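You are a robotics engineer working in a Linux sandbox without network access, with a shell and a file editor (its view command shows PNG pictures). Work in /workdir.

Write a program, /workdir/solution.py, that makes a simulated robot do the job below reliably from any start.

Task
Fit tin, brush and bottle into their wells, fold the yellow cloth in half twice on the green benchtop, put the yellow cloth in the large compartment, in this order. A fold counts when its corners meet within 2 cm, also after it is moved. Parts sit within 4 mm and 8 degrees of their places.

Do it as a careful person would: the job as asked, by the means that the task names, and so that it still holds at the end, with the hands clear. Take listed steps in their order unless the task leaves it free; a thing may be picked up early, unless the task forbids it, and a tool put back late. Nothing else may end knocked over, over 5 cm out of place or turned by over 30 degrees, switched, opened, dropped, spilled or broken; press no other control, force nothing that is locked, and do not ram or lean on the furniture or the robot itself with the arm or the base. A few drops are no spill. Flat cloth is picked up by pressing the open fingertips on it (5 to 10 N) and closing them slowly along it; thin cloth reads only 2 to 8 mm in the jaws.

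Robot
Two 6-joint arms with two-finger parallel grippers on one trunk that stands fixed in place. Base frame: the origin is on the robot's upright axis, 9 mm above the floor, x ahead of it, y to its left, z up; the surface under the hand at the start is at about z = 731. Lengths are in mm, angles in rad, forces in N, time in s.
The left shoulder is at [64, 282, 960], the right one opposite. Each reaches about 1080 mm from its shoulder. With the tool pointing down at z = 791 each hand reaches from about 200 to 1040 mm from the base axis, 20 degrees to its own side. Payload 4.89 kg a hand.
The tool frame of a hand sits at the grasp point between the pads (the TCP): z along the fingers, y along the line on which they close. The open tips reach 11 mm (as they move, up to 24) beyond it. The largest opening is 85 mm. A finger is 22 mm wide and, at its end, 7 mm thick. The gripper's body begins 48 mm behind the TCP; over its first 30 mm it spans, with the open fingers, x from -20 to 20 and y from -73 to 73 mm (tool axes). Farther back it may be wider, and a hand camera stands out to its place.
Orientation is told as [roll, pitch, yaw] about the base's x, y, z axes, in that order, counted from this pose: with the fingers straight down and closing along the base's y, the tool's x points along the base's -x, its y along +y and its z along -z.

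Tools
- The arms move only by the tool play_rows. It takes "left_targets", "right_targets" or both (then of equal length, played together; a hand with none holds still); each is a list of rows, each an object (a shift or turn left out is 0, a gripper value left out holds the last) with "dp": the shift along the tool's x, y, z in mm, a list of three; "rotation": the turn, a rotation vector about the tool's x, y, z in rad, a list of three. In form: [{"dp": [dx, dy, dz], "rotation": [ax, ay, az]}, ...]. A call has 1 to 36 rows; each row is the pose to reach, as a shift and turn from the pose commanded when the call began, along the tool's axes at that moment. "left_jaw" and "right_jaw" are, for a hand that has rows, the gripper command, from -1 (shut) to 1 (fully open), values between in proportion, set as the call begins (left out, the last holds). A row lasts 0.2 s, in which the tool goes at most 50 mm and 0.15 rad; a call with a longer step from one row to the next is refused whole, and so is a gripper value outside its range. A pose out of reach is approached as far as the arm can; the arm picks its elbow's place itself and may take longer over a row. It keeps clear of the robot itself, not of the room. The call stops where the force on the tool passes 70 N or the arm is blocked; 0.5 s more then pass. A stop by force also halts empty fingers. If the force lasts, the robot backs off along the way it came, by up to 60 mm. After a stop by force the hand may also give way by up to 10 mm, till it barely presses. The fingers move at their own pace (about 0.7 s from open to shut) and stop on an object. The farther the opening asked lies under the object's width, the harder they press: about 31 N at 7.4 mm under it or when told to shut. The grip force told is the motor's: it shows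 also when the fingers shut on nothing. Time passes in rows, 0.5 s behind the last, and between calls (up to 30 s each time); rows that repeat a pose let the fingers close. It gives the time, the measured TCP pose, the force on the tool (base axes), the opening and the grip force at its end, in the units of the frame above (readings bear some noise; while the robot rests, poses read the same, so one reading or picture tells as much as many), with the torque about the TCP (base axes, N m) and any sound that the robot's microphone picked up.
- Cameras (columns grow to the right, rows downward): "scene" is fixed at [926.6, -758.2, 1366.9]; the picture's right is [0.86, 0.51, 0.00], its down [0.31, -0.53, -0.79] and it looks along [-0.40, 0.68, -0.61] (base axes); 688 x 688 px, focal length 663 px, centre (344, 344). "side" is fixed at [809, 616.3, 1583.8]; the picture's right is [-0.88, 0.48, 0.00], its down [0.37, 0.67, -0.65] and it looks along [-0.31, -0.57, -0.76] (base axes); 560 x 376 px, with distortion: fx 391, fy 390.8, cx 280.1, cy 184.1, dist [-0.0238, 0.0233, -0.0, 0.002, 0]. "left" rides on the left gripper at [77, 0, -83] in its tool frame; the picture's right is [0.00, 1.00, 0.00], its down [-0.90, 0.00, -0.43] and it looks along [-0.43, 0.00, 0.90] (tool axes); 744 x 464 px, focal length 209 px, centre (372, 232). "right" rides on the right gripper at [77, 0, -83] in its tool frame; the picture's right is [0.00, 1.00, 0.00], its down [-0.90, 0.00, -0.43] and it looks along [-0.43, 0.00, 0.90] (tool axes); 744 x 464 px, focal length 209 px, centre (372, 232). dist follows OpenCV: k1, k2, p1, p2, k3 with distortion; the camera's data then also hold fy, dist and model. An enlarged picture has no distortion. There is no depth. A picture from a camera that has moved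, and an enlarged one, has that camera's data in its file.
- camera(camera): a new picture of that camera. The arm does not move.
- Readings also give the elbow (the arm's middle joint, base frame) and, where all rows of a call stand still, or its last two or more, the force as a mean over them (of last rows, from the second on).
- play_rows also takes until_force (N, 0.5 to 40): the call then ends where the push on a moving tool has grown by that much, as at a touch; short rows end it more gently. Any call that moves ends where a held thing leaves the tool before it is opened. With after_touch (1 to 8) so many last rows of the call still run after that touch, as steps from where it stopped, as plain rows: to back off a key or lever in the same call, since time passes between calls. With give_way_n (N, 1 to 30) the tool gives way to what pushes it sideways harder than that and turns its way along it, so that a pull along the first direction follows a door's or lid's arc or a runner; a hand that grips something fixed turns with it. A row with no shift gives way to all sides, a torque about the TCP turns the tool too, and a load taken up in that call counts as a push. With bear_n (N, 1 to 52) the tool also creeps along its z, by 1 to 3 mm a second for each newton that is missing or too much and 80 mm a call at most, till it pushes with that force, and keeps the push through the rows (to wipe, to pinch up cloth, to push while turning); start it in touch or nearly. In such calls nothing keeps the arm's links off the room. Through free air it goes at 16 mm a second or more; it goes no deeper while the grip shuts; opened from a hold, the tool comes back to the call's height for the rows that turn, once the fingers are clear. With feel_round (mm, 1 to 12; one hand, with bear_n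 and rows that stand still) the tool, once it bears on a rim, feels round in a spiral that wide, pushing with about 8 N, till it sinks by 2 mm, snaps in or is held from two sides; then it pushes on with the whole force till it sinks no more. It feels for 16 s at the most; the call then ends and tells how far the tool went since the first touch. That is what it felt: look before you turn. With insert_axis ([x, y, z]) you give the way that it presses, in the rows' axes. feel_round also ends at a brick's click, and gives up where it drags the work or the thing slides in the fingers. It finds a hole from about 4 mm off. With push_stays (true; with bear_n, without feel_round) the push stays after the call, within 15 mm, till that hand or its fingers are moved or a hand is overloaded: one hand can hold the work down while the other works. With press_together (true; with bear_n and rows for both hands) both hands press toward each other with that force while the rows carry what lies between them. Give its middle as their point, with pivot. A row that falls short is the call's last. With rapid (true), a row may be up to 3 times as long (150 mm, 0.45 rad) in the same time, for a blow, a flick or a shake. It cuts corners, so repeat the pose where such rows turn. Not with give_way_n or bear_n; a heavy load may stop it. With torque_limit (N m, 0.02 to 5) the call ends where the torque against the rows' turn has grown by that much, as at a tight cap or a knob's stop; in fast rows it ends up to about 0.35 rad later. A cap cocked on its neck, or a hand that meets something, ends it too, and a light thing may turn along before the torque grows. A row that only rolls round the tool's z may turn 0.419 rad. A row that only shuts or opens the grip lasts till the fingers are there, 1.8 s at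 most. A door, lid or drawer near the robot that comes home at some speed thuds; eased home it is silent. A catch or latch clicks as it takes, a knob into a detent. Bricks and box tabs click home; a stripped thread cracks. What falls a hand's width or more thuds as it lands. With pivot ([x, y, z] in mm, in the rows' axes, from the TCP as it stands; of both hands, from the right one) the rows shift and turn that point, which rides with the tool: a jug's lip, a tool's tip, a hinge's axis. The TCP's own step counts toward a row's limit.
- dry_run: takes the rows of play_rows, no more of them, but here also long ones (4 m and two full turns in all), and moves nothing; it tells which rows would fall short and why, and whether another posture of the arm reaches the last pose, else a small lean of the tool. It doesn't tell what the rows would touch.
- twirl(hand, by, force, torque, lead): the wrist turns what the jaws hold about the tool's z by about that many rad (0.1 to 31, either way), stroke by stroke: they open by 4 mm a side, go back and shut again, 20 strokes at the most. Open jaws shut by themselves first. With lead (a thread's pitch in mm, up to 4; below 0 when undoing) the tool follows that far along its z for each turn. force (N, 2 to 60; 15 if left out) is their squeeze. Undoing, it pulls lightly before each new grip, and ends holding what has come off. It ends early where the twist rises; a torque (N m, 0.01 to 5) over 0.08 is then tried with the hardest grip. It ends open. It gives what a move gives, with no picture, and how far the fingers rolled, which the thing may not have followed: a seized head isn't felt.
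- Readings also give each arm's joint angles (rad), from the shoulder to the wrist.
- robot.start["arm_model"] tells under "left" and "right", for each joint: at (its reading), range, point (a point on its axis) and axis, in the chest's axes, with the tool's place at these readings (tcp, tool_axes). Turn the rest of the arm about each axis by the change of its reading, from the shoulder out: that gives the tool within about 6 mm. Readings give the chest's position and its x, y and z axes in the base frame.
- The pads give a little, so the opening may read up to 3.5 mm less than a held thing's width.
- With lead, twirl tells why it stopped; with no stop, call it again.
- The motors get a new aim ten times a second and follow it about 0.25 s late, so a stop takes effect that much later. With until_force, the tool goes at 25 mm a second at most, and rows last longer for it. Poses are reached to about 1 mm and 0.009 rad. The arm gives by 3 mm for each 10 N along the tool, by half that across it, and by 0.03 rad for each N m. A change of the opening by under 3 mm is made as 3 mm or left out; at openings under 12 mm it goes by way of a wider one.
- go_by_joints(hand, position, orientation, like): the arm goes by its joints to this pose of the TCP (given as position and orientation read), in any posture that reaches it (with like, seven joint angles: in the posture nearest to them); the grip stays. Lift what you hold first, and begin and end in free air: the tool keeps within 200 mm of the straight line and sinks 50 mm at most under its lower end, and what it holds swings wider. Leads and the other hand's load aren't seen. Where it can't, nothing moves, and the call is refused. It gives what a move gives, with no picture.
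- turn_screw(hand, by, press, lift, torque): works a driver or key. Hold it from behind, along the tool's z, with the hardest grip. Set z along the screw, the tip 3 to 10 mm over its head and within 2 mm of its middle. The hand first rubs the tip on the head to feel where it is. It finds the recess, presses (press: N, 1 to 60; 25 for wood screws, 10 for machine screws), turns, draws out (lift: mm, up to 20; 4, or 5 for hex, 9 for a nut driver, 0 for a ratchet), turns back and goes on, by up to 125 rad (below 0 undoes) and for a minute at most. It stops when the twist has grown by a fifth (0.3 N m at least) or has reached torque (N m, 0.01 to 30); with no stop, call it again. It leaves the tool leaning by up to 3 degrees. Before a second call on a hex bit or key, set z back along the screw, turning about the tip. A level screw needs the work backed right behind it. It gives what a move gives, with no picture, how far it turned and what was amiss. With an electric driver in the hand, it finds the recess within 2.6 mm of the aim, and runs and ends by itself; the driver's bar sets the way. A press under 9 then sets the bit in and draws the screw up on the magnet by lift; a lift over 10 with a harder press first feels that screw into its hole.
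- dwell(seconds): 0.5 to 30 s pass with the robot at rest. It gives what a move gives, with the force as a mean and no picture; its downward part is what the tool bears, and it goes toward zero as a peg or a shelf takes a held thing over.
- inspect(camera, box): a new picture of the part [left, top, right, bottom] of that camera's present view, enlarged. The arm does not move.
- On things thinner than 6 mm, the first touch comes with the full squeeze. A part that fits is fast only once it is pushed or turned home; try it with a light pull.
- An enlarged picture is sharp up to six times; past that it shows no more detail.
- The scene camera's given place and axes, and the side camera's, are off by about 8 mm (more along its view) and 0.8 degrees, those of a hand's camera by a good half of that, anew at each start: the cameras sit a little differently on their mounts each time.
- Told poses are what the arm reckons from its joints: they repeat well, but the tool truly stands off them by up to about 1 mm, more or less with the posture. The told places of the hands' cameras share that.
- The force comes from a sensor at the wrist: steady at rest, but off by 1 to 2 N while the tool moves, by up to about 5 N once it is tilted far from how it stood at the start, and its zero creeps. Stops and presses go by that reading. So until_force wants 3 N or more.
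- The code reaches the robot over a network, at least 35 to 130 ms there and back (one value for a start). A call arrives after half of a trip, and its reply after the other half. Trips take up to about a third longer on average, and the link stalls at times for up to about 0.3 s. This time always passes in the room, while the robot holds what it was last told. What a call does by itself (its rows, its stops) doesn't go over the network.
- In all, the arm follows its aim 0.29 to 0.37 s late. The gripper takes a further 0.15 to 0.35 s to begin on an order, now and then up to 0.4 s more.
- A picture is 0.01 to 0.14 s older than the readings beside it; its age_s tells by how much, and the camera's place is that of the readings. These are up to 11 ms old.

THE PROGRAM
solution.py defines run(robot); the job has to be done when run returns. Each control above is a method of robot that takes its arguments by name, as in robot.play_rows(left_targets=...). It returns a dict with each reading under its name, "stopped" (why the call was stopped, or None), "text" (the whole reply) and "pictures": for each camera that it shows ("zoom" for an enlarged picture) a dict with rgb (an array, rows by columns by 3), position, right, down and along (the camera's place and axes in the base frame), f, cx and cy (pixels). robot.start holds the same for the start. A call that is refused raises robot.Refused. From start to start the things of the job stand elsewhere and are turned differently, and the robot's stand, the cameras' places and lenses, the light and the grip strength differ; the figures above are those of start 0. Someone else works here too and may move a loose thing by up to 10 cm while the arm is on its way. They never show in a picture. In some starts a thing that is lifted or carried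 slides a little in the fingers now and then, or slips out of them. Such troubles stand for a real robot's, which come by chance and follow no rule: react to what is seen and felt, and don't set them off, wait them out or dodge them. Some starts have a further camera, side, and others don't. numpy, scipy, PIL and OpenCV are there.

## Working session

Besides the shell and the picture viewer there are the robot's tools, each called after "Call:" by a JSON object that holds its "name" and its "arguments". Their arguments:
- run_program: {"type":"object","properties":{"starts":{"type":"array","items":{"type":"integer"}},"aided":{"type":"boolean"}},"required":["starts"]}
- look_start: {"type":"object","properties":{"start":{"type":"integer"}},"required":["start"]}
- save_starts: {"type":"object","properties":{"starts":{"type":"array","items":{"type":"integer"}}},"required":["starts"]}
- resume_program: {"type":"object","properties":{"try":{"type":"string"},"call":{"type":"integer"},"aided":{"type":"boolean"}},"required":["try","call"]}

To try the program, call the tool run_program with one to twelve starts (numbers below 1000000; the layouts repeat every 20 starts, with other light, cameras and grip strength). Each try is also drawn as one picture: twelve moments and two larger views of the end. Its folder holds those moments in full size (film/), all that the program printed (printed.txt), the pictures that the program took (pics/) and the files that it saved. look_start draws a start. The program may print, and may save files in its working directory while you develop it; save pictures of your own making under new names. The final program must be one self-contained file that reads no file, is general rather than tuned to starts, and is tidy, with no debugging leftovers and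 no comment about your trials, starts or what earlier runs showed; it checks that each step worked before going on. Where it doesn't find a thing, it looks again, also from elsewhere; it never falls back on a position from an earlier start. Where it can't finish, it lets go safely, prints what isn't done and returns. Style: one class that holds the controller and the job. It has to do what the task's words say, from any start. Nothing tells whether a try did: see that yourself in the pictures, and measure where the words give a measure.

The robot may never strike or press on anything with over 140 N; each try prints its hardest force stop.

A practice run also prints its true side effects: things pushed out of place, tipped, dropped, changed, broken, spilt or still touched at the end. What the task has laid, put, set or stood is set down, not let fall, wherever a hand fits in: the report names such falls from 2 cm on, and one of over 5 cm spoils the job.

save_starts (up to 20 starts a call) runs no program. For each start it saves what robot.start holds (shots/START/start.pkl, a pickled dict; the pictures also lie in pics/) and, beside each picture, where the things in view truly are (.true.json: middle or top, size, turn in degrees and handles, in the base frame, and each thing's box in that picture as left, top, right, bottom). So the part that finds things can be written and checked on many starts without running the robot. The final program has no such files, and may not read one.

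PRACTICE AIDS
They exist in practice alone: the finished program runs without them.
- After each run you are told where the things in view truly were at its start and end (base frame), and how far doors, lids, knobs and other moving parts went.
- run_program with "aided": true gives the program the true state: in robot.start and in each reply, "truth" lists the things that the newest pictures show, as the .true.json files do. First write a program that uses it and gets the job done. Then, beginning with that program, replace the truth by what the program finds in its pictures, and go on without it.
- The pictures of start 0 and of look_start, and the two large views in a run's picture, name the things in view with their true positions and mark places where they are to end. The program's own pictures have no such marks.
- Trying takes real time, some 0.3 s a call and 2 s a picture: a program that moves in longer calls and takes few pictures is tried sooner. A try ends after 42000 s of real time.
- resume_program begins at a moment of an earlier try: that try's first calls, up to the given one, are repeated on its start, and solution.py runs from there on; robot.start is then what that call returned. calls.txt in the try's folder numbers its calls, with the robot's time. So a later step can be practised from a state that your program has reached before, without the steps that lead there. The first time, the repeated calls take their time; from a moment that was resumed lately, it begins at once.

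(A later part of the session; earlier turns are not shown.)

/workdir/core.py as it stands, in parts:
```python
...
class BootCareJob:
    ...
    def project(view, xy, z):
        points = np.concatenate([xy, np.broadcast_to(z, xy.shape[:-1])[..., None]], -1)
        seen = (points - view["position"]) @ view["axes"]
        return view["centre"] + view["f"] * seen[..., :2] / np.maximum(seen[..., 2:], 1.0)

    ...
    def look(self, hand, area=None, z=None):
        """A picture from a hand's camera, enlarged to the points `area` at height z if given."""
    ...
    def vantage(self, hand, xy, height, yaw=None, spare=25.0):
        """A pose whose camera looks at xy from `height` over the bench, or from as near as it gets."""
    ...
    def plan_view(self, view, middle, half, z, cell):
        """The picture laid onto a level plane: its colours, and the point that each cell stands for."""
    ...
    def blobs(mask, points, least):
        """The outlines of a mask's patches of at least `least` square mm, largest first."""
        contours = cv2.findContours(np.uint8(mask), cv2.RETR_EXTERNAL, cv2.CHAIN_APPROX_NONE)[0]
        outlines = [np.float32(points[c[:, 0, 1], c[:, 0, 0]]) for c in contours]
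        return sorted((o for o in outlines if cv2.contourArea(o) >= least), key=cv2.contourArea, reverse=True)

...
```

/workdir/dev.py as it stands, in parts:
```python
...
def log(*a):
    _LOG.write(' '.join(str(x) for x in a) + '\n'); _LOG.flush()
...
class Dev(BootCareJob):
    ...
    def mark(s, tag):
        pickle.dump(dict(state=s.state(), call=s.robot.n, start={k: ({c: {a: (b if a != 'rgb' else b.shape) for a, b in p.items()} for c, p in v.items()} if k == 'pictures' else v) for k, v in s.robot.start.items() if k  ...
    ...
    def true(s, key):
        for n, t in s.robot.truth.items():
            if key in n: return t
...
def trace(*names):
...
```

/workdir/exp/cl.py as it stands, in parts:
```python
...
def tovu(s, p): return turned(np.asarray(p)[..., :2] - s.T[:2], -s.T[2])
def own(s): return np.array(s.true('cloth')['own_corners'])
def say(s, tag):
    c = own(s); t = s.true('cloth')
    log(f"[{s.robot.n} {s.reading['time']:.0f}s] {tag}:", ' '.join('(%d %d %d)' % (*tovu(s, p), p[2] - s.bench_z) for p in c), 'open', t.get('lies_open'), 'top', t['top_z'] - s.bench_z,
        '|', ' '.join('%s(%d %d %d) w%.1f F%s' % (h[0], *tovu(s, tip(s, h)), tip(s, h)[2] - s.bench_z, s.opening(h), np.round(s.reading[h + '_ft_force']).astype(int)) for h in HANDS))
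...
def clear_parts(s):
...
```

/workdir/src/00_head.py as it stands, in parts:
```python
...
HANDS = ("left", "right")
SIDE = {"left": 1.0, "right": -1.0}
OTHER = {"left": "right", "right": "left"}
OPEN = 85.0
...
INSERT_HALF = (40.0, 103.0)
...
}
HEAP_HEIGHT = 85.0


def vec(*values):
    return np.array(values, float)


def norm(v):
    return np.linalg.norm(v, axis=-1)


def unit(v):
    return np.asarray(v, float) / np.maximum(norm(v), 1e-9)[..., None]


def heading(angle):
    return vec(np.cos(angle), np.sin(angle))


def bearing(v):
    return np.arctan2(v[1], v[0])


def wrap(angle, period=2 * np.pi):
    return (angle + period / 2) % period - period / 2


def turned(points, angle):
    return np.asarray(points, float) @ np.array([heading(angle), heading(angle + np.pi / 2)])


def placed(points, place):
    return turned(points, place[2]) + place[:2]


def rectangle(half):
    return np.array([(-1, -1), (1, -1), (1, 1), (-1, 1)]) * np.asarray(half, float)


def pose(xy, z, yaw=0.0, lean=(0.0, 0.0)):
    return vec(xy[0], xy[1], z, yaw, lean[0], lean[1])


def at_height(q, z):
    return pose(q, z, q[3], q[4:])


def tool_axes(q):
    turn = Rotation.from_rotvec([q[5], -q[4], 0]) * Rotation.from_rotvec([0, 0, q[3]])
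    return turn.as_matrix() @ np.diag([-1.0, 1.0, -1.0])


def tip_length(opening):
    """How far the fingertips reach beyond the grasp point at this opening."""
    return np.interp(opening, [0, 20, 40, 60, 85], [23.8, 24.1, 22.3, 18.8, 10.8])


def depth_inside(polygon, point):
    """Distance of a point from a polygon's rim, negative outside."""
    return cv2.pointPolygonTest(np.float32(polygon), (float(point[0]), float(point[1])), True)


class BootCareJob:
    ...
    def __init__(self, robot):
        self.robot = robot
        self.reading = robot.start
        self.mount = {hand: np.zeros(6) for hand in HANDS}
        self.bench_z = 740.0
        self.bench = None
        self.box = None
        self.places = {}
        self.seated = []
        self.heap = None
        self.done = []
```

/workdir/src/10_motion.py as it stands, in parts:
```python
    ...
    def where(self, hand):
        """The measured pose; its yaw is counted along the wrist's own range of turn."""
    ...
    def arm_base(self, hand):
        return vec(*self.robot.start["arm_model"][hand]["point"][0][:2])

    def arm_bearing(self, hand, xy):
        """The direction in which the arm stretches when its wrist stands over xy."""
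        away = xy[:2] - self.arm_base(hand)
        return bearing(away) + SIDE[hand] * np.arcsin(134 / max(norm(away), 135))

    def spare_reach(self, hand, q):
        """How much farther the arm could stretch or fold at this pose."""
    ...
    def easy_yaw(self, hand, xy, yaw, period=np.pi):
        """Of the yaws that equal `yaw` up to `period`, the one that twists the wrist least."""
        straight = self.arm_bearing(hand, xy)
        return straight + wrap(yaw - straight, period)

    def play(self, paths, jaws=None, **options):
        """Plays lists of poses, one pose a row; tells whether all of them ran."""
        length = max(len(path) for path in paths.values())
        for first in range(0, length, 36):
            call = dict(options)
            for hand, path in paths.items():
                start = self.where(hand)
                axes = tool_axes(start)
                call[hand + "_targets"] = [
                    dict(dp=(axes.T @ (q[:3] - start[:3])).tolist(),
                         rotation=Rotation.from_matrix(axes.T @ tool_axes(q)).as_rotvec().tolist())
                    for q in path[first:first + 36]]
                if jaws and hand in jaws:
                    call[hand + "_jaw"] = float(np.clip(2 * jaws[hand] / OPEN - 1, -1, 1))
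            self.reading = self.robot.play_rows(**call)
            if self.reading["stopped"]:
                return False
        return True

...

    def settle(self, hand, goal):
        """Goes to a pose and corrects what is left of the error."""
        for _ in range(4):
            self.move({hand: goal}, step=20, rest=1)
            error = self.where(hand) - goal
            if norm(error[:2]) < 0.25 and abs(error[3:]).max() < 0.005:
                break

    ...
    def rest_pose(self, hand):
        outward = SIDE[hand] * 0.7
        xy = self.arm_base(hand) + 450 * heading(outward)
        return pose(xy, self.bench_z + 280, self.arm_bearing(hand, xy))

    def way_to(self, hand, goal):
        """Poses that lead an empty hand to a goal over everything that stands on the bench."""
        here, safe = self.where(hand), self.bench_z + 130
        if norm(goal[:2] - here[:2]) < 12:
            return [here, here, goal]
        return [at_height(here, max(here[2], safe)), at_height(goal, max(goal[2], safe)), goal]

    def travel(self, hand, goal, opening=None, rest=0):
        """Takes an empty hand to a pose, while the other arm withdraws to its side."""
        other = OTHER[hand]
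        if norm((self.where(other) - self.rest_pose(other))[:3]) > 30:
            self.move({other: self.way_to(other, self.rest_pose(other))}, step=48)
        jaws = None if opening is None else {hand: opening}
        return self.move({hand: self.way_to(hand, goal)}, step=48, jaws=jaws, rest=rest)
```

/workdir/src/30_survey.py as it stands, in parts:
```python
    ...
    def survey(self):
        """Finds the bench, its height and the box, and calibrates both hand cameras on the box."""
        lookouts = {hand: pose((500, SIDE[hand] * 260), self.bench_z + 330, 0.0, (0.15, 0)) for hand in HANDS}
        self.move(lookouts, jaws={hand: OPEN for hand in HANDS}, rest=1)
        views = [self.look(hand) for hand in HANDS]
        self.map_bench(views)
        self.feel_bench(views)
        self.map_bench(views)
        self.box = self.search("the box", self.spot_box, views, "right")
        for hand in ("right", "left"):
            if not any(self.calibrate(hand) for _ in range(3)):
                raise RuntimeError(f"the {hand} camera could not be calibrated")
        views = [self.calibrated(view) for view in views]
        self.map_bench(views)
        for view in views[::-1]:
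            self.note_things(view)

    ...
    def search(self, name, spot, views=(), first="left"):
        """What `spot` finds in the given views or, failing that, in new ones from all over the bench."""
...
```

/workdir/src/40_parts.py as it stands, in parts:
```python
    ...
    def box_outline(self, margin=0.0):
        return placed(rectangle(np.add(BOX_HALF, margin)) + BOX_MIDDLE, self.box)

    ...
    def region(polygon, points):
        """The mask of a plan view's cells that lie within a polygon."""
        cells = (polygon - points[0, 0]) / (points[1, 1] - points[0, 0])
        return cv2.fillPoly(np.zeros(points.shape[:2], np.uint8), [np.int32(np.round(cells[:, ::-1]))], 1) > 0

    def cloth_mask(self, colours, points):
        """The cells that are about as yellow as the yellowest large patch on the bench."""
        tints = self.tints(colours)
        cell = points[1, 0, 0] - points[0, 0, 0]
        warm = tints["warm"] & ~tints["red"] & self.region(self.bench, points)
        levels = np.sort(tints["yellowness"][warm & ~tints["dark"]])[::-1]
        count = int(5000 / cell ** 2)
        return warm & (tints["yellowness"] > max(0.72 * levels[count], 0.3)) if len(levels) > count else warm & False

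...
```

View /workdir/view/m.jpg

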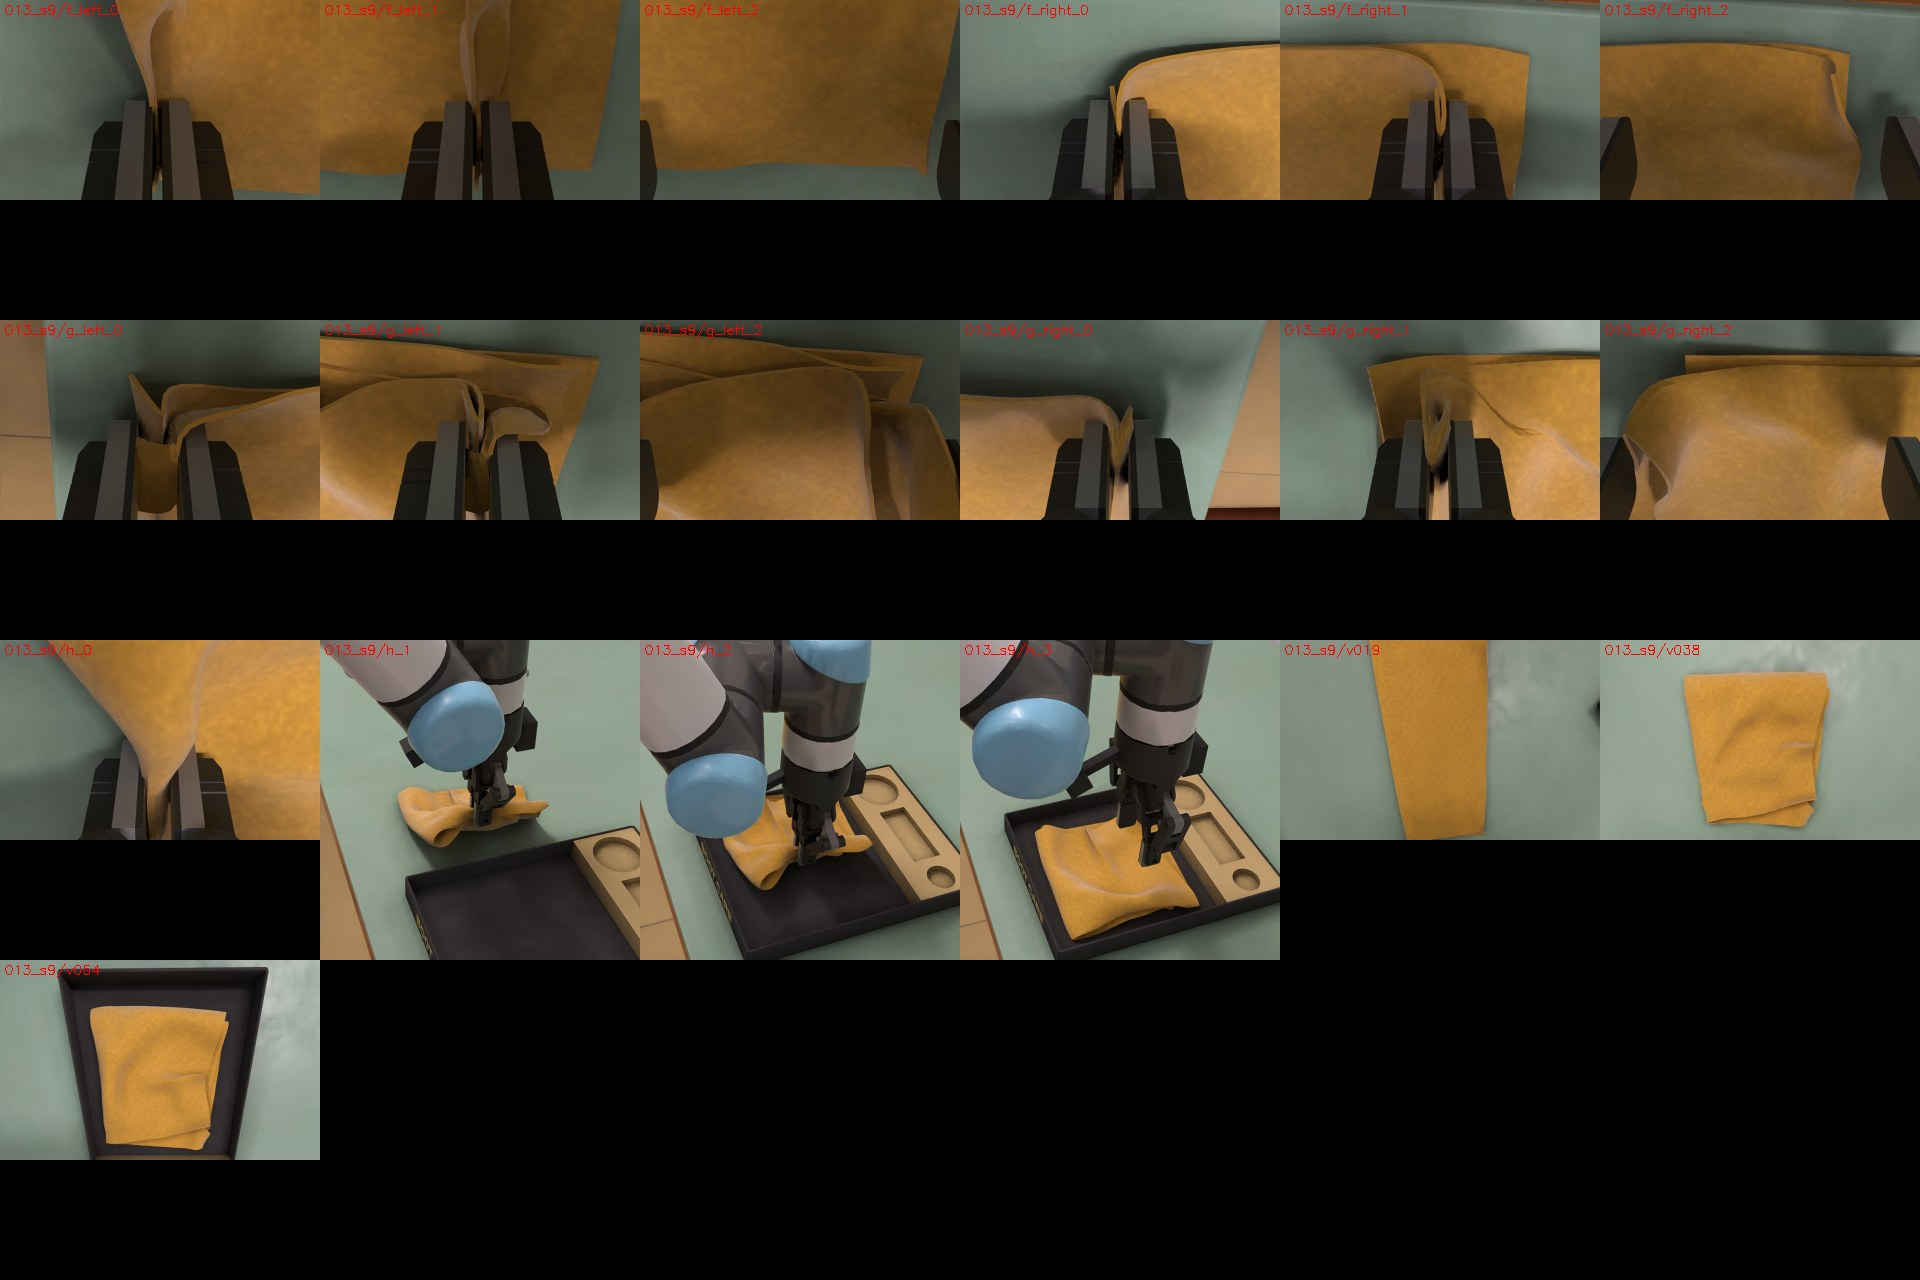

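```bash
cd /workdir && python3 - <<'E'
import re
p='src/00_head.py'; t=open(p).read()
t=t.replace('''HEAP_HEIGHT = 85.0
''','''HEAP_HEIGHT = 85.0
CLOTH_SIDE = 305.0
''')
t=t.replace('''def tool_axes(q):''','''def drawn_back(q, distance):
    """The pose moved against the direction in which its fingers point."""
    return q - np.append(distance * tool_axes(q)[:, 2], np.zeros(3))


def tool_axes(q):''')
t=t.replace('''def depth_inside(''','''def resampled(polygon, step):
    """Evenly spaced points along a closed polygon, counter-clockwise."""
    if cv2.contourArea(np.float32(polygon), oriented=True) < 0:
        polygon = polygon[::-1]
    ring = np.vstack([polygon, polygon[:1]])
    along = np.append(0, np.cumsum(norm(np.diff(ring, axis=0))))
    marks = np.arange(0, along[-1] - step / 2, step)
    return np.column_stack([np.interp(marks, along, coordinate) for coordinate in ring.T])


def depth_inside(''')
t=t.replace('''        self.heap = None
''','''        self.heap = None
        self.stage = None
        self.tried = []
''')
open(p,'w').write(t)
p='src/10_motion.py'; t=open(p).read()
a=t.index('    def play(self'); b=t.index('    def settle(self')
t=t[:a]+'''    def rows_for(self, hand, path):
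        start = self.where(hand)
        axes = tool_axes(start)
        return [dict(dp=(axes.T @ (q[:3] - start[:3])).tolist(),
                     rotation=Rotation.from_matrix(axes.T @ tool_axes(q)).as_rotvec().tolist()) for q in path]

    def play(self, paths, jaws=None, **options):
        """Plays lists of poses, one pose a row; tells whether all of them ran."""
        for first in range(0, max(map(len, paths.values())), 36):
            call = {hand + "_targets": self.rows_for(hand, path[first:first + 36]) for hand, path in paths.items()}
            for hand, opening in (jaws or {}).items():
                call[hand + "_jaw"] = float(np.clip(2 * opening / OPEN - 1, -1, 1))
            self.reading = self.robot.play_rows(**call, **options)
            if self.reading["stopped"]:
                return False
        return True

    def paths_through(self, goals, step, turn_step=0.13):
        """For each hand the poses, at most `step` apart, that lead through its goals in step with the other."""
        ways = np.array([np.vstack([self.where(hand), goal]) for hand, goal in goals.items()]).swapaxes(0, 1)
        rows = []
        for start, end in zip(ways, ways[1:]):
            change = end - start
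            turn = abs(change[:, 3]) + norm(change[:, 4:])
            count = int(np.ceil(max(norm(change[:, :3]).max() / step, turn.max() / turn_step, 1)))
            rows += [start + change * (i + 1) / count for i in range(count)]
        return {hand: [row[i] for row in rows] for i, hand in enumerate(goals)}

    def move(self, goals, step=40.0, jaws=None, rest=0, **options):
        paths = self.paths_through(goals, step)
        return self.play({hand: path + path[-1:] * rest for hand, path in paths.items()}, jaws, **options)

    def can_move(self, goals):
        """Whether the arms get through these poses without meeting a limit or each other."""
        paths = self.paths_through(goals, 120, 0.4)
        reply = self.robot.dry_run(**{hand + "_targets": self.rows_for(hand, path[:36]) for hand, path in paths.items()})
        return "fall short" not in reply["text"]

    def fingertips(self, hand):
        return drawn_back(self.where(hand), -tip_length(0))[:3] - [0, 0, self.bench_z]

    def tip_pose(self, xy, height, yaw, lean=(0.0, 0.0)):
        """The pose at which the shut fingertips are at xy, `height` over the bench."""
        return drawn_back(pose(xy, self.bench_z + height, yaw, lean), tip_length(0))

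    def reaching(self, hand, xy, height, yaw, lean=(0.0, 0.0), across=None):
        """A tip pose that leans as far as the arm needs to get there, if given only along `across`."""
        outward = unit(xy - self.arm_base(hand))
        if across is not None:
            outward = across * np.sign(across @ outward)
        straight = self.arm_bearing(hand, xy)
        yaw = straight + np.clip(yaw - straight, -2.8, 2.8)
        for more in np.arange(0, 1.0 if across is None else 0.35, 0.02):
            q = self.tip_pose(xy, height, yaw, lean + more * outward)
            if self.spare_reach(hand, q) > 15:
                break
        return q

'''+t[b:]
open(p,'w').write(t)
p='src/40_parts.py'; t=open(p).read()
t=t.replace('def cloth_mask(self, colours, points):','def cloth_mask(self, colours, points, share=0.72):').replace('max(0.72 * levels[count], 0.3)','max(share * levels[count], 0.42 * share)')
open(p,'w').write(t)
E
cat > src/50_spread.py <<'E'
    # ------------------------------------------------------ spreading the cloth

    def choose_stage(self):
        """The place for the spread cloth: on the bench, clear of the box and in reach of both hands."""
        corners = cv2.boxPoints(cv2.minAreaRect(np.float32(self.bench)))
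        angle = wrap(bearing(max(corners[1] - corners[0], corners[2] - corners[1], key=norm)) - np.pi / 2, np.pi)
        half = CLOTH_SIDE / 2

        def merit(stage):
            square = placed(rectangle((half, half)), stage)
            on_bench = min(depth_inside(self.bench, corner) for corner in square)
            off_box = -max(depth_inside(square, point) for point in resampled(self.box_outline(), 20))
            reach = min(self.spare_reach(hand, self.tip_pose(placed((half, SIDE[hand] * 110), stage), 0, 0))
                        for hand in HANDS)
            return 3 * min(on_bench - 30, 0) + 2 * min(off_box - 100, 0) + min(reach, 60) - 0.02 * abs(stage[1])

        places = [vec(*turned((x, y), angle), angle) for x in range(400, 760, 10) for y in range(-200, 300, 20)]
        self.stage = max(places, key=merit)

    def spot_cloth(self, view, middle=(700, 0), half=(450, 900), cell=2.0):
        """The cloth's outline in a view."""
        colours, points = self.plan_view(view, middle, half, self.bench_z + 3, cell)
        mask = self.cloth_mask(colours, points, 0.5) & ~self.region(placed(rectangle(INSERT_HALF), self.box), points)
        patches = self.blobs(ndimage.binary_opening(mask), points, least=5000)
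        if not patches:
            return None
        return resampled(ndimage.gaussian_filter1d(resampled(patches[0], 1.0), 1.5, axis=0, mode="wrap"), 2.0)

    def see_cloth(self, expected):
        """The cloth's outline from above; `expected` holds points around which it should lie."""
        for _ in range(5):
            corners = cv2.boxPoints(cv2.minAreaRect(np.float32(expected)))
            short, long = sorted((corners[1] - corners[0], corners[2] - corners[1]), key=norm)
            middle, height = corners.mean(axis=0), np.clip(norm(short) + 170, 330, 500)
            period = np.pi if norm(long) > norm(short) + 60 else np.pi / 2
            poses = {hand: self.vantage(hand, middle, height, self.easy_yaw(hand, middle, bearing(short), period))
                     for hand in HANDS}
            hand = max(HANDS, key=lambda h: self.spare_reach(h, pose(middle, self.bench_z + 100)))
            self.travel(hand, poses[hand], OPEN, rest=2)
            view = self.look(hand)
            outline = self.spot_cloth(view)
            if outline is None:
                expected = self.search("the cloth", self.spot_cloth)
                continue
            expected = outline
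            if self.project(view, outline, self.bench_z)[:, 1].max() < view["centre"][1] + 4:
                middle, half = (outline.max(axis=0) + outline.min(axis=0)) / 2, np.ptp(outline, axis=0) / 2 + 25
                view = self.look(hand, outline + 30 * unit(outline - middle), self.bench_z)
                sharper = self.spot_cloth(view, middle, half, 1.0)
                return outline if sharper is None else sharper
        raise RuntimeError("the cloth could not be seen whole")

    @staticmethod
    def bends(outline, reach):
        """How far the outline turns left at each point, and its outward direction, over `reach` points."""
        ahead, behind = unit(np.roll(outline, -reach, axis=0) - outline), unit(outline - np.roll(outline, reach, axis=0))
        return wrap(bearing(ahead.T) - bearing(behind.T)), unit(turned(ahead + behind, -np.pi / 2))

    def cloth_tips(self, outline):
        """The outline's points that could be corners: index and how much each looks like a true one."""
        fine, middle, wide = (self.bends(outline, reach)[0] for reach in (5, 12, 22))
        sharpness = fine + middle
        peaks = (sharpness == ndimage.maximum_filter1d(sharpness, 25, mode="wrap")) & (middle > 0.6)
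        likeness = -abs(middle - 1.6) - 0.6 * abs(wide - 1.6) - 1.5 * np.maximum(1.3 - fine, 0)
        return [(index, likeness[index]) for index in np.flatnonzero(peaks)]

    def hold_pairs(self, outline):
        """Pairs of outline points to lift the cloth by, those first that look like the ends of one hem."""
        tips, pairs, count = self.cloth_tips(outline), [], len(outline)
        notches = np.maximum(-self.bends(outline, 6)[0] - 0.15, 0) / 6
        for first, first_likeness in tips:
            for second, second_likeness in tips:
                between = np.arange(first, first + (second - first) % count) % count
                length = 2.0 * len(between)
                hem = -min(abs(length - CLOTH_SIDE + 15) / (130 if length < CLOTH_SIDE else 40), 1.5) - notches[between].sum()
                if norm(outline[first] - outline[second]) > 140:
                    pairs.append((first_likeness + second_likeness + max(hem, -2), first, second))
        return [pair[1:] for pair in sorted(pairs, reverse=True)]

    def pinch_pose(self, hand, point, outward, inset, away_from=None):
        """The pose whose jaws close across the cloth's rim at a point, or None if it is out of reach."""
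        xy, across = point - inset * outward, turned(outward, np.pi / 2)
        yaw = self.easy_yaw(hand, xy, bearing(across))
        if away_from is not None and norm(away_from - xy) < 230 and heading(yaw) @ unit(away_from - xy) < -0.2:
            yaw = self.easy_yaw(hand, xy, yaw + np.pi, 2 * np.pi)
        q = self.reaching(hand, xy, 0, yaw, across=across)
        return q if self.spare_reach(hand, q) > 10 and abs(q[3] - yaw) < 0.01 else None

    def approaches(self, grips):
        return {hand: self.way_to(hand, drawn_back(q, 100)) + [drawn_back(q, 35)] for hand, q in grips.items()}

    def pinch(self, grips, gap):
        """Presses the open fingertips on the cloth and shuts them. Gives the hands that hold it."""
        if len(grips) == 1:
            self.withdraw(OTHER[next(iter(grips))])
        self.move(self.approaches(grips), jaws=dict.fromkeys(grips, gap))
        self.move({hand: drawn_back(q, 6) for hand, q in grips.items()}, step=5, until_force=5)
        self.grip(dict.fromkeys(grips, gap), rows=6, bear_n=7)
        self.grip(dict.fromkeys(grips, 0), rows=7, bear_n=7)
        return [hand for hand in grips if self.has_cloth(hand)]

    def has_cloth(self, hand):
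        return 1.0 < self.opening(hand) < 30

    def release(self, hands, gap=60):
        self.grip(dict.fromkeys(hands, gap))
        self.move({hand: at_height(self.where(hand), max(self.where(hand)[2], self.bench_z + 120)) for hand in hands},
                  step=20)

    def trail(self, hand, start, end, height):
        """Draws the cloth in one hand from over start down to end, and lets go."""
        yaw = self.where(hand)[3]
        self.move({hand: [self.reaching(hand, self.fingertips(hand)[:2], height, yaw),
                          self.reaching(hand, start, height, yaw), self.reaching(hand, end, 14, yaw)]}, step=25)
        self.release([hand])

    def holding_apart(self, ahead, width, height, yaws):
        """Both hands side by side over the stage."""
        return {hand: self.reaching(hand, placed((ahead, SIDE[hand] * width / 2), self.stage), height, yaws[hand])
                for hand in HANDS}

    def lay_out(self, outwards):
        """Lifts the cloth in both hands, draws it taut, and lays it on the stage. Tells whether both kept hold."""
        half, start = CLOTH_SIDE / 2, {hand: self.fingertips(hand)[:2] for hand in HANDS}
        width, yaws = max(norm(start["left"] - start["right"]) - 10, 150), {}
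        swing = self.stage[2] + np.pi / 2 - bearing(start["left"] - start["right"])
        for hand in HANDS:
            turns = [wrap(self.stage[2] + SIDE[hand] * way - bearing(outwards[hand]) - swing) for way in (0.8, 2.35)]
            yaws[hand] = self.where(hand)[3] + wrap(swing) + min(turns, key=abs)
        lifted = {hand: self.reaching(hand, start[hand], 130, self.where(hand)[3]) for hand in HANDS}
        hung = self.holding_apart(half + 15, width, 335, yaws)
        if self.move({hand: [lifted[hand], hung[hand]] for hand in HANDS}, step=25, rest=2):
            self.move(self.holding_apart(half + 15, 1.4 * CLOTH_SIDE, 335, yaws), step=5, until_force=3.5)
        if not all(map(self.has_cloth, HANDS)):
            return False
        width = norm(self.fingertips("left") - self.fingertips("right")) - 8
        stops = [self.holding_apart(ahead, width, height, yaws)
                 for ahead, height in ((half + 15, 300), (half - 40, 225), (55 - half, 35), (30 - half, 9))]
        if not self.move({hand: [stop[hand] for stop in stops] for hand in HANDS}, step=25):
            return False
        self.release(HANDS)
        return True

    def lift_and_lay(self, outline):
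        """One attempt at spreading. Gives points around which the cloth lies afterwards."""
        outward, pairs = self.bends(outline, 14)[1], self.hold_pairs(outline)
        stage = placed(rectangle((CLOTH_SIDE / 2, CLOTH_SIDE / 2)), self.stage)
        for hand in HANDS:
            self.withdraw(hand)
        for pair in pairs[:1] if norm(outline.mean(axis=0) - self.stage[:2]) > 140 else pairs[:6]:
            for order in (sorted(pair, key=lambda i: -outline[i, 1]), sorted(pair, key=lambda i: outline[i, 1])):
                chosen = dict(zip(HANDS, order))
                if unit(outline[order[0]] - outline[order[1]]) @ heading(self.stage[2] + np.pi / 2) < -0.35:
                    continue
                grips = {hand: self.pinch_pose(hand, outline[i], outward[i], 18, outline[chosen[OTHER[hand]]])
                         for hand, i in chosen.items()}
                if any(q is None for q in grips.values()) or not self.can_move(self.approaches(grips)):
                    continue
                self.chosen = chosen
                if len(self.pinch(grips, 50)) < 2:
                    self.release(HANDS)
                    return outline
                if not self.lay_out({hand: outward[i] for hand, i in chosen.items()}):
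                    holding = [hand for hand in HANDS if self.has_cloth(hand)][:1]
                    self.release([hand for hand in HANDS if hand not in holding])
                    for hand in holding:
                        self.withdraw(OTHER[hand])
                        self.trail(hand, placed((0, -SIDE[hand] * 120), self.stage),
                                   placed((0, SIDE[hand] * 200), self.stage), 330)
                return stage
        return self.fetch(outline, pairs[0] if pairs else range(0, len(outline), 10))

    def fetch(self, outline, choices):
        """Drags the cloth onto the stage by the chosen point that leads the way."""
        outward, middle = self.bends(outline, 14)[1], outline.mean(axis=0)
        way = unit(self.stage[:2] - middle)
        for index in sorted(choices, key=lambda i: -outline[i] @ way) + list(np.argsort(-outline @ way)[::8]):
            for hand in sorted(HANDS, key=lambda h: norm(self.arm_base(h) - outline[index])):
                grip = self.pinch_pose(hand, outline[index], outward[index], 18)
                if grip is not None:
                    self.chosen = {hand: index}
                    end = self.stage[:2] + 130 * way
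                    if self.pinch({hand: grip}, 50):
                        self.trail(hand, end - 30 * way, end, 25)
                        return outline + 0.6 * (end - outline[index])
                    self.release([hand])
                    return outline
        raise RuntimeError("the cloth lies out of reach")

    def cloth_corners(self, outline):
        """The corners of the quadrilateral whose sides fit the outline, and how far the outline
        strays from it at the most."""
        corners = resampled(cv2.boxPoints(cv2.minAreaRect(np.float32(outline))), 1.0)
        corners = np.float64(cv2.boxPoints(cv2.minAreaRect(np.float32(outline))))
        corners = corners[np.argsort(bearing((corners - corners.mean(axis=0)).T))]
        for _ in range(2):
            normals, offsets = [], []
            for start, end in zip(corners, np.roll(corners, -1, axis=0)):
                along, across = turned(outline - start, -bearing(end - start)).T
                on_side = (abs(along / norm(end - start) - 0.5) < 0.42) & (abs(across) < 45)
                if on_side.sum() < 10:
                    return corners, np.inf
                dx, dy, x, y = cv2.fitLine(np.float32(outline[on_side]), cv2.DIST_HUBER, 0, 0.01, 0.01)[:, 0]
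                normals.append((-dy, dx))
                offsets.append(dx * y - dy * x)
            corners = np.array([np.linalg.lstsq([normals[i - 1], normals[i]], [offsets[i - 1], offsets[i]], rcond=None)[0]
                                for i in range(4)])
        strays = [abs(depth_inside(corners, point)) for point in outline]
        return corners, max(strays + [abs(depth_inside(outline, corner)) for corner in corners])

    def spread(self, expected):
        """Works the cloth until it lies flat on the stage. Gives its corners."""
        for _ in range(14):
            outline = self.see_cloth(expected)
            corners, stray = self.cloth_corners(outline)
            if stray < 14 and abs(norm(corners - np.roll(corners, 1, axis=0)) - CLOTH_SIDE).max() < 14:
                return corners
            expected = self.lift_and_lay(outline)
        raise RuntimeError("the cloth would not lie flat")

E
python3 - <<'E'
p='/workdir/src/10_motion.py'; t=open(p).read()
a=t.index('    def travel(self')
t=t[:a]+'''    def withdraw(self, hand):
        if norm((self.where(hand) - self.rest_pose(hand))[:3]) > 30:
            self.move({hand: self.way_to(hand, self.rest_pose(hand))}, step=48)

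    def travel(self, hand, goal, opening=None, rest=0):
        """Takes an empty hand to a pose, once the other arm has withdrawn to its side."""
        self.withdraw(OTHER[hand])
        jaws = None if opening is None else {hand: opening}
        return self.move({hand: self.way_to(hand, goal)}, step=48, jaws=jaws, rest=rest)

'''
open(p,'w').write(t)
p='/workdir/src/50_spread.py'; t=open(p).read()
t=t.replace("        corners = resampled(cv2.boxPoints(cv2.minAreaRect(np.float32(outline))), 1.0)\n","")
open(p,'w').write(t)
p='/workdir/src/30_survey.py'; t=open(p).read()
t=t.replace('''        for hand in ("right", "left"):
            if not any''','''        self.travel("right", self.vantage("right", self.box[:2], 330), OPEN, rest=1)
        self.box = self.search("the box", self.spot_box, [self.look("right")], "right")
        for hand in ("right", "left"):
            if not any''')
open(p,'w').write(t)
E
cat > exp/s1.py <<'E'
def clog(name):
    f = getattr(Dev, name)
    def g(s, *a, **k):
        if name == 'pinch':
            c = own(s); log('   targets', {h: (int(norm(c[:, :2] - s.last[i]).argmin()), int(norm(c[:, :2] - s.last[i]).min())) for h, i in s.chosen.items()}, 'lean', [round(norm(q[4:]), 2) for q in a[0].values()])
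        r = f(s, *a, **k)
        if name == 'see_cloth':
            s.last = r; s.k = getattr(s, 'k', 0) + 1; pickle.dump(dict(outline=r, own=own(s), z=s.bench_z, view=s.robot.n, stage=s.stage, open=s.true('cloth')['lies_open']), open(f'o{s.k:02d}.pk', 'wb'))
            cs, stray = s.cloth_corners(r); log('   quad', norm(cs - np.roll(cs, 1, 0)).round(), 'stray %.0f' % stray, 'area %.2f' % (cv2.contourArea(np.float32(r)) / 305 ** 2), 'view', s.robot.n)
        if name in ('see_cloth', 'pinch'): say(s, name)
        else: log('  ', name, r if name == 'lay_out' else '', round(norm(s.fingertips('left') - s.fingertips('right'))))
        return r
    setattr(Dev, name, g)
for n in ('see_cloth', 'pinch', 'lay_out', 'trail'): clog(n)
trace('calibrate')
def begin(s):
    t = s.true('benchtop'); s.T = vec(*t['top'][:2], np.radians(t['yaw'] + 90))
    s.survey(); log('mount', s.mount, 'z', s.bench_z - t['top'][2])
    clear_parts(s); s.choose_stage(); log('stage', tovu(s, s.stage), np.degrees(s.stage[2] - s.T[2])); s.mark('parts')
@guarded
def run(s):
    begin(s)
    n = [0]; f = s.lift_and_lay
    def limited(o):
        n[0] += 1
        if n[0] > 6: raise RuntimeError('enough')
        return f(o)
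    s.lift_and_lay = limited
    try: s.spread(s.heap)
    finally: del s.lift_and_lay
    s.mark('flat')
E
cat exp/cl.py exp/s1.py > exp/_.py; ./build.sh exp/_.py
```

```text
(no output)
```

Call:
{"name": "run_program", "arguments": {"starts": [0,1,2,3,4,5,6,7], "aided": true}}

```text
start 0: the program ran to its end; ended at 96 s after 40 calls; force stops 0; side effects: none; picture: runs/014_start0/film.png
truly, at the start (base frame, mm): red balm tin middle [557.0, 405.0, 743.0], turned 30.0 degrees; boot brush middle [581.0, 296.0, 745.0], turned 75.0 degrees; small oil bottle middle [532.0, 163.0, 764.0], turned -27.0 degrees; yellow cloth middle [764.0, 230.0, 752.0], its own corners [[713.0, 371.0, 736.0], [737.0, 219.0, 731.0], [889.0, 146.0, 731.0], [675.0, 188.0, 731.0]], 28% lying open; green benchtop top [816.0, -4.0, 731.0], turned -86.0 degrees; large compartment top [644.0, -351.0, 735.0], turned -86.0 degrees; black care box middle [684.0, -348.0, 746.0], turned -86.0 degrees
truly, at the end (base frame, mm): red balm tin middle [557.0, 405.0, 743.0], turned 30.0 degrees; boot brush middle [476.0, 543.0, 745.0], turned 35.0 degrees; small oil bottle middle [576.0, 549.0, 764.0], turned 20.0 degrees; yellow cloth middle [764.0, 230.0, 752.0], its own corners [[713.0, 371.0, 736.0], [737.0, 219.0, 731.0], [889.0, 146.0, 731.0], [675.0, 188.0, 731.0]], 28% lying open; green benchtop top [816.0, -4.0, 731.0], turned -86.0 degrees; large compartment top [644.0, -351.0, 735.0], turned -86.0 degrees
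 line 1263, in g
    r = f(s, *a, **k)
  File "solution.py", line 811, in see_cloth
    corners = cv2.boxPoints(cv2.minAreaRect(np.float32(expected)))
                            ~~~~~~~~~~~~~~~^^^^^^^^^^^^^^^^^^^^^^
cv2.error: OpenCV(4.12.0) /io/opencv/modules/imgproc/src/convhull.cpp:143: error: (-215:Assertion failed) total >= 0 && (depth == CV_32F || depth == CV_32S) in function 'convexHull'

start 1: the program ran to its end; ended at 95 s after 38 calls; force stops 0; side effects: none; picture: runs/014_start1/film.png
truly, at the start (base frame, mm): red balm tin middle [582.0, 324.0, 751.0], turned -137.0 degrees; boot brush middle [585.0, -10.0, 752.0], turned 22.0 degrees; small oil bottle middle [558.0, 186.0, 771.0], turned -73.0 degrees; yellow cloth middle [741.0, 256.0, 756.0], its own corners [[762.0, 378.0, 739.0], [712.0, 272.0, 739.0], [797.0, 130.0, 739.0], [654.0, 283.0, 739.0]], 29% lying open; green benchtop top [836.0, -50.0, 738.0], turned -84.0 degrees; large compartment top [674.0, -402.0, 742.0], turned -84.0 degrees; black care box middle [714.0, -398.0, 753.0], turned -84.0 degrees
truly, at the end (base frame, mm): red balm tin middle [582.0, 324.0, 751.0], turned -137.0 degrees; boot brush middle [478.0, 488.0, 752.0], turned 25.0 degrees; small oil bottle middle [578.0, 497.0, 771.0], turned -40.0 degrees; yellow cloth middle [741.0, 256.0, 756.0], its own corners [[762.0, 378.0, 739.0], [712.0, 272.0, 739.0], [797.0, 130.0, 739.0], [654.0, 283.0, 739.0]], 29% lying open; green benchtop top [836.0, -50.0, 738.0], turned -84.0 degrees; large compartment top [674.0, -402.0, 742.0], turned -84.0 degrees
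 line 1263, in g
    r = f(s, *a, **k)
  File "solution.py", line 811, in see_cloth
    corners = cv2.boxPoints(cv2.minAreaRect(np.float32(expected)))
                            ~~~~~~~~~~~~~~~^^^^^^^^^^^^^^^^^^^^^^
cv2.error: OpenCV(4.12.0) /io/opencv/modules/imgproc/src/convhull.cpp:143: error: (-215:Assertion failed) total >= 0 && (depth == CV_32F || depth == CV_32S) in function 'convexHull'

start 2: the program ran to its end; ended at 97 s after 38 calls; force stops 0; side effects: none; picture: runs/014_start2/film.png
truly, at the start (base frame, mm): red balm tin middle [628.0, 229.0, 752.0], turned -89.0 degrees; boot brush middle [532.0, -122.0, 753.0], turned -160.0 degrees; small oil bottle middle [511.0, -32.0, 772.0], turned 55.0 degrees; yellow cloth middle [776.0, -64.0, 760.0], its own corners [[734.0, 43.0, 740.0], [759.0, -67.0, 740.0], [892.0, -172.0, 740.0], [702.0, -55.0, 742.0]], 27% lying open; green benchtop top [758.0, -275.0, 739.0], turned -103.0 degrees; large compartment top [494.0, -558.0, 743.0], turned -103.0 degrees; black care box middle [533.0, -567.0, 754.0], turned -103.0 degrees
truly, at the end (base frame, mm): red balm tin middle [628.0, 229.0, 752.0], turned -89.0 degrees; boot brush middle [596.0, 348.0, 753.0], turned -164.0 degrees; small oil bottle middle [692.0, 324.0, 772.0], turned 90.0 degrees; yellow cloth middle [776.0, -64.0, 760.0], its own corners [[734.0, 43.0, 740.0], [759.0, -67.0, 740.0], [892.0, -172.0, 740.0], [702.0, -55.0, 742.0]], 27% lying open; green benchtop top [758.0, -275.0, 739.0], turned -103.0 degrees; large compartment top [494.0, -558.0, 743.0], turned -103.0 degrees; black care box middle [533.0, -567.0, 754.0], turned -103.0 degrees
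 line 1263, in g
    r = f(s, *a, **k)
  File "solution.py", line 811, in see_cloth
    corners = cv2.boxPoints(cv2.minAreaRect(np.float32(expected)))
                            ~~~~~~~~~~~~~~~^^^^^^^^^^^^^^^^^^^^^^
cv2.error: OpenCV(4.12.0) /io/opencv/modules/imgproc/src/convhull.cpp:143: error: (-215:Assertion failed) total >= 0 && (depth == CV_32F || depth == CV_32S) in function 'convexHull'

start 3: the program ran to its end; ended at 104 s after 44 calls; force stops 0; side effects: none; picture: runs/014_start3/film.png
truly, at the start (base frame, mm): red balm tin middle [546.0, 24.0, 762.0], turned 173.0 degrees; boot brush middle [417.0, 266.0, 764.0], turned 143.0 degrees; small oil bottle middle [392.0, 361.0, 783.0], turned -53.0 degrees; yellow cloth middle [626.0, 223.0, 769.0], its own corners [[606.0, 377.0, 754.0], [635.0, 222.0, 751.0], [730.0, 125.0, 751.0], [541.0, 222.0, 753.0]], 29% lying open; green benchtop top [684.0, -5.0, 750.0], turned -85.0 degrees; large compartment top [521.0, -357.0, 754.0], turned -85.0 degrees; black care box middle [561.0, -353.0, 765.0], turned -85.0 degrees
truly, at the end (base frame, mm): red balm tin middle [338.0, 536.0, 762.0], turned -143.0 degrees; boot brush middle [434.0, 546.0, 764.0], turned -142.0 degrees; small oil bottle middle [392.0, 361.0, 783.0], turned -53.0 degrees; yellow cloth middle [626.0, 223.0, 769.0], its own corners [[606.0, 377.0, 754.0], [635.0, 222.0, 751.0], [730.0, 125.0, 751.0], [541.0, 222.0, 753.0]], 29% lying open; green benchtop top [684.0, -5.0, 750.0], turned -85.0 degrees; large compartment top [521.0, -357.0, 754.0], turned -85.0 degrees
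 line 1263, in g
    r = f(s, *a, **k)
  File "solution.py", line 811, in see_cloth
    corners = cv2.boxPoints(cv2.minAreaRect(np.float32(expected)))
                            ~~~~~~~~~~~~~~~^^^^^^^^^^^^^^^^^^^^^^
cv2.error: OpenCV(4.12.0) /io/opencv/modules/imgproc/src/convhull.cpp:143: error: (-215:Assertion failed) total >= 0 && (depth == CV_32F || depth == CV_32S) in function 'convexHull'

start 4: the program ran to its end; ended at 115 s after 46 calls; force stops 0; side effects: none; picture: runs/014_start4/film.png
truly, at the start (base frame, mm): red balm tin middle [556.0, 440.0, 747.0], turned -161.0 degrees; boot brush middle [556.0, 287.0, 749.0], turned -55.0 degrees; small oil bottle middle [489.0, 173.0, 768.0], turned 25.0 degrees; yellow cloth middle [721.0, 323.0, 760.0], its own corners [[708.0, 441.0, 735.0], [710.0, 316.0, 735.0], [813.0, 251.0, 739.0], [683.0, 329.0, 739.0]], 18% lying open; green benchtop top [815.0, 97.0, 735.0], turned -83.0 degrees; large compartment top [663.0, -260.0, 739.0], turned -83.0 degrees; black care box middle [703.0, -255.0, 750.0], turned -83.0 degrees
truly, at the end (base frame, mm): red balm tin middle [556.0, 440.0, 747.0], turned -161.0 degrees; boot brush middle [454.0, 631.0, 749.0], turned 50.0 degrees; small oil bottle middle [546.0, 639.0, 768.0], turned 84.0 degrees; yellow cloth middle [721.0, 323.0, 760.0], its own corners [[708.0, 441.0, 735.0], [710.0, 316.0, 735.0], [813.0, 251.0, 739.0], [683.0, 329.0, 739.0]], 18% lying open; green benchtop top [815.0, 97.0, 735.0], turned -83.0 degrees; large compartment top [663.0, -260.0, 739.0], turned -83.0 degrees
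 line 1263, in g
    r = f(s, *a, **k)
  File "solution.py", line 811, in see_cloth
    corners = cv2.boxPoints(cv2.minAreaRect(np.float32(expected)))
                            ~~~~~~~~~~~~~~~^^^^^^^^^^^^^^^^^^^^^^
cv2.error: OpenCV(4.12.0) /io/opencv/modules/imgproc/src/convhull.cpp:143: error: (-215:Assertion failed) total >= 0 && (depth == CV_32F || depth == CV_32S) in function 'convexHull'

start 5: the program ran to its end; ended at 98 s after 38 calls; force stops 0; side effects: none; picture: runs/014_start5/film.png
truly, at the start (base frame, mm): red balm tin middle [408.0, 463.0, 745.0], turned -81.0 degrees; boot brush middle [518.0, 261.0, 746.0], turned 65.0 degrees; small oil bottle middle [447.0, 398.0, 765.0], turned -127.0 degrees; yellow cloth middle [660.0, 397.0, 750.0], its own corners [[655.0, 551.0, 733.0], [651.0, 394.0, 733.0], [760.0, 289.0, 733.0], [572.0, 398.0, 737.0]], 31% lying open; green benchtop top [769.0, 147.0, 732.0], turned -78.0 degrees; large compartment top [650.0, -222.0, 736.0], turned -78.0 degrees; black care box middle [689.0, -214.0, 747.0], turned -78.0 degrees
truly, at the end (base frame, mm): red balm tin middle [408.0, 463.0, 745.0], turned -81.0 degrees; boot brush middle [355.0, 641.0, 746.0], turned 58.0 degrees; small oil bottle middle [463.0, 626.0, 765.0], turned -48.0 degrees; yellow cloth middle [660.0, 397.0, 750.0], its own corners [[655.0, 551.0, 733.0], [651.0, 394.0, 733.0], [760.0, 289.0, 733.0], [572.0, 398.0, 737.0]], 31% lying open; green benchtop top [769.0, 147.0, 732.0], turned -78.0 degrees; large compartment top [650.0, -222.0, 736.0], turned -78.0 degrees
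 line 1263, in g
    r = f(s, *a, **k)
  File "solution.py", line 811, in see_cloth
    corners = cv2.boxPoints(cv2.minAreaRect(np.float32(expected)))
                            ~~~~~~~~~~~~~~~^^^^^^^^^^^^^^^^^^^^^^
cv2.error: OpenCV(4.12.0) /io/opencv/modules/imgproc/src/convhull.cpp:143: error: (-215:Assertion failed) total >= 0 && (depth == CV_32F || depth == CV_32S) in function 'convexHull'

start 6: the program ran to its end; ended at 94 s after 37 calls; force stops 0; side effects: none; picture: runs/014_start6/film.png
truly, at the start (base frame, mm): red balm tin middle [578.0, 584.0, 743.0], turned 2.0 degrees; boot brush middle [542.0, 415.0, 745.0], turned -42.0 degrees; small oil bottle middle [530.0, 292.0, 764.0], turned -160.0 degrees; yellow cloth middle [712.0, 398.0, 749.0], its own corners [[642.0, 492.0, 732.0], [693.0, 392.0, 732.0], [860.0, 345.0, 732.0], [628.0, 363.0, 732.0]], 30% lying open; green benchtop top [827.0, 205.0, 731.0], turned -77.0 degrees; large compartment top [712.0, -166.0, 735.0], turned -77.0 degrees; black care box middle [751.0, -157.0, 746.0], turned -77.0 degrees
truly, at the end (base frame, mm): red balm tin middle [578.0, 584.0, 743.0], turned 2.0 degrees; boot brush middle [407.0, 692.0, 745.0], turned 60.0 degrees; small oil bottle middle [580.0, 506.0, 746.0], turned -63.0 degrees; yellow cloth middle [712.0, 398.0, 749.0], its own corners [[642.0, 492.0, 732.0], [693.0, 392.0, 732.0], [860.0, 345.0, 732.0], [628.0, 363.0, 732.0]], 30% lying open; green benchtop top [827.0, 205.0, 731.0], turned -77.0 degrees; large compartment top [712.0, -166.0, 735.0], turned -77.0 degrees
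 line 1263, in g
    r = f(s, *a, **k)
  File "solution.py", line 811, in see_cloth
    corners = cv2.boxPoints(cv2.minAreaRect(np.float32(expected)))
                            ~~~~~~~~~~~~~~~^^^^^^^^^^^^^^^^^^^^^^
cv2.error: OpenCV(4.12.0) /io/opencv/modules/imgproc/src/convhull.cpp:143: error: (-215:Assertion failed) total >= 0 && (depth == CV_32F || depth == CV_32S) in function 'convexHull'

start 7: the program ran to its end; ended at 92 s after 38 calls; force stops 0; side effects: none; picture: runs/014_start7/film.png
truly, at the start (base frame, mm): red balm tin middle [418.0, 394.0, 745.0], turned -27.0 degrees; boot brush middle [400.0, 174.0, 746.0], turned -174.0 degrees; small oil bottle middle [362.0, 95.0, 765.0], turned -62.0 degrees; yellow cloth middle [579.0, 266.0, 754.0], its own corners [[534.0, 379.0, 734.0], [537.0, 259.0, 733.0], [706.0, 198.0, 733.0], [491.0, 245.0, 734.0]], 28% lying open; green benchtop top [666.0, 54.0, 732.0], turned -81.0 degrees; large compartment top [526.0, -307.0, 736.0], turned -81.0 degrees; black care box middle [565.0, -301.0, 747.0], turned -81.0 degrees
truly, at the end (base frame, mm): red balm tin middle [418.0, 394.0, 745.0], turned -27.0 degrees; boot brush middle [280.0, 573.0, 746.0], turned -127.0 degrees; small oil bottle middle [379.0, 586.0, 765.0], turned 20.0 degrees; yellow cloth middle [579.0, 266.0, 754.0], its own corners [[534.0, 379.0, 734.0], [537.0, 259.0, 733.0], [706.0, 198.0, 733.0], [491.0, 245.0, 734.0]], 28% lying open; green benchtop top [666.0, 54.0, 732.0], turned -81.0 degrees; large compartment top [526.0, -307.0, 736.0], turned -81.0 degrees
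 line 1263, in g
    r = f(s, *a, **k)
  File "solution.py", line 811, in see_cloth
    corners = cv2.boxPoints(cv2.minAreaRect(np.float32(expected)))
                            ~~~~~~~~~~~~~~~^^^^^^^^^^^^^^^^^^^^^^
cv2.error: OpenCV(4.12.0) /io/opencv/modules/imgproc/src/convhull.cpp:143: error: (-215:Assertion failed) total >= 0 && (depth == CV_32F || depth == CV_32S) in function 'convexHull'
```

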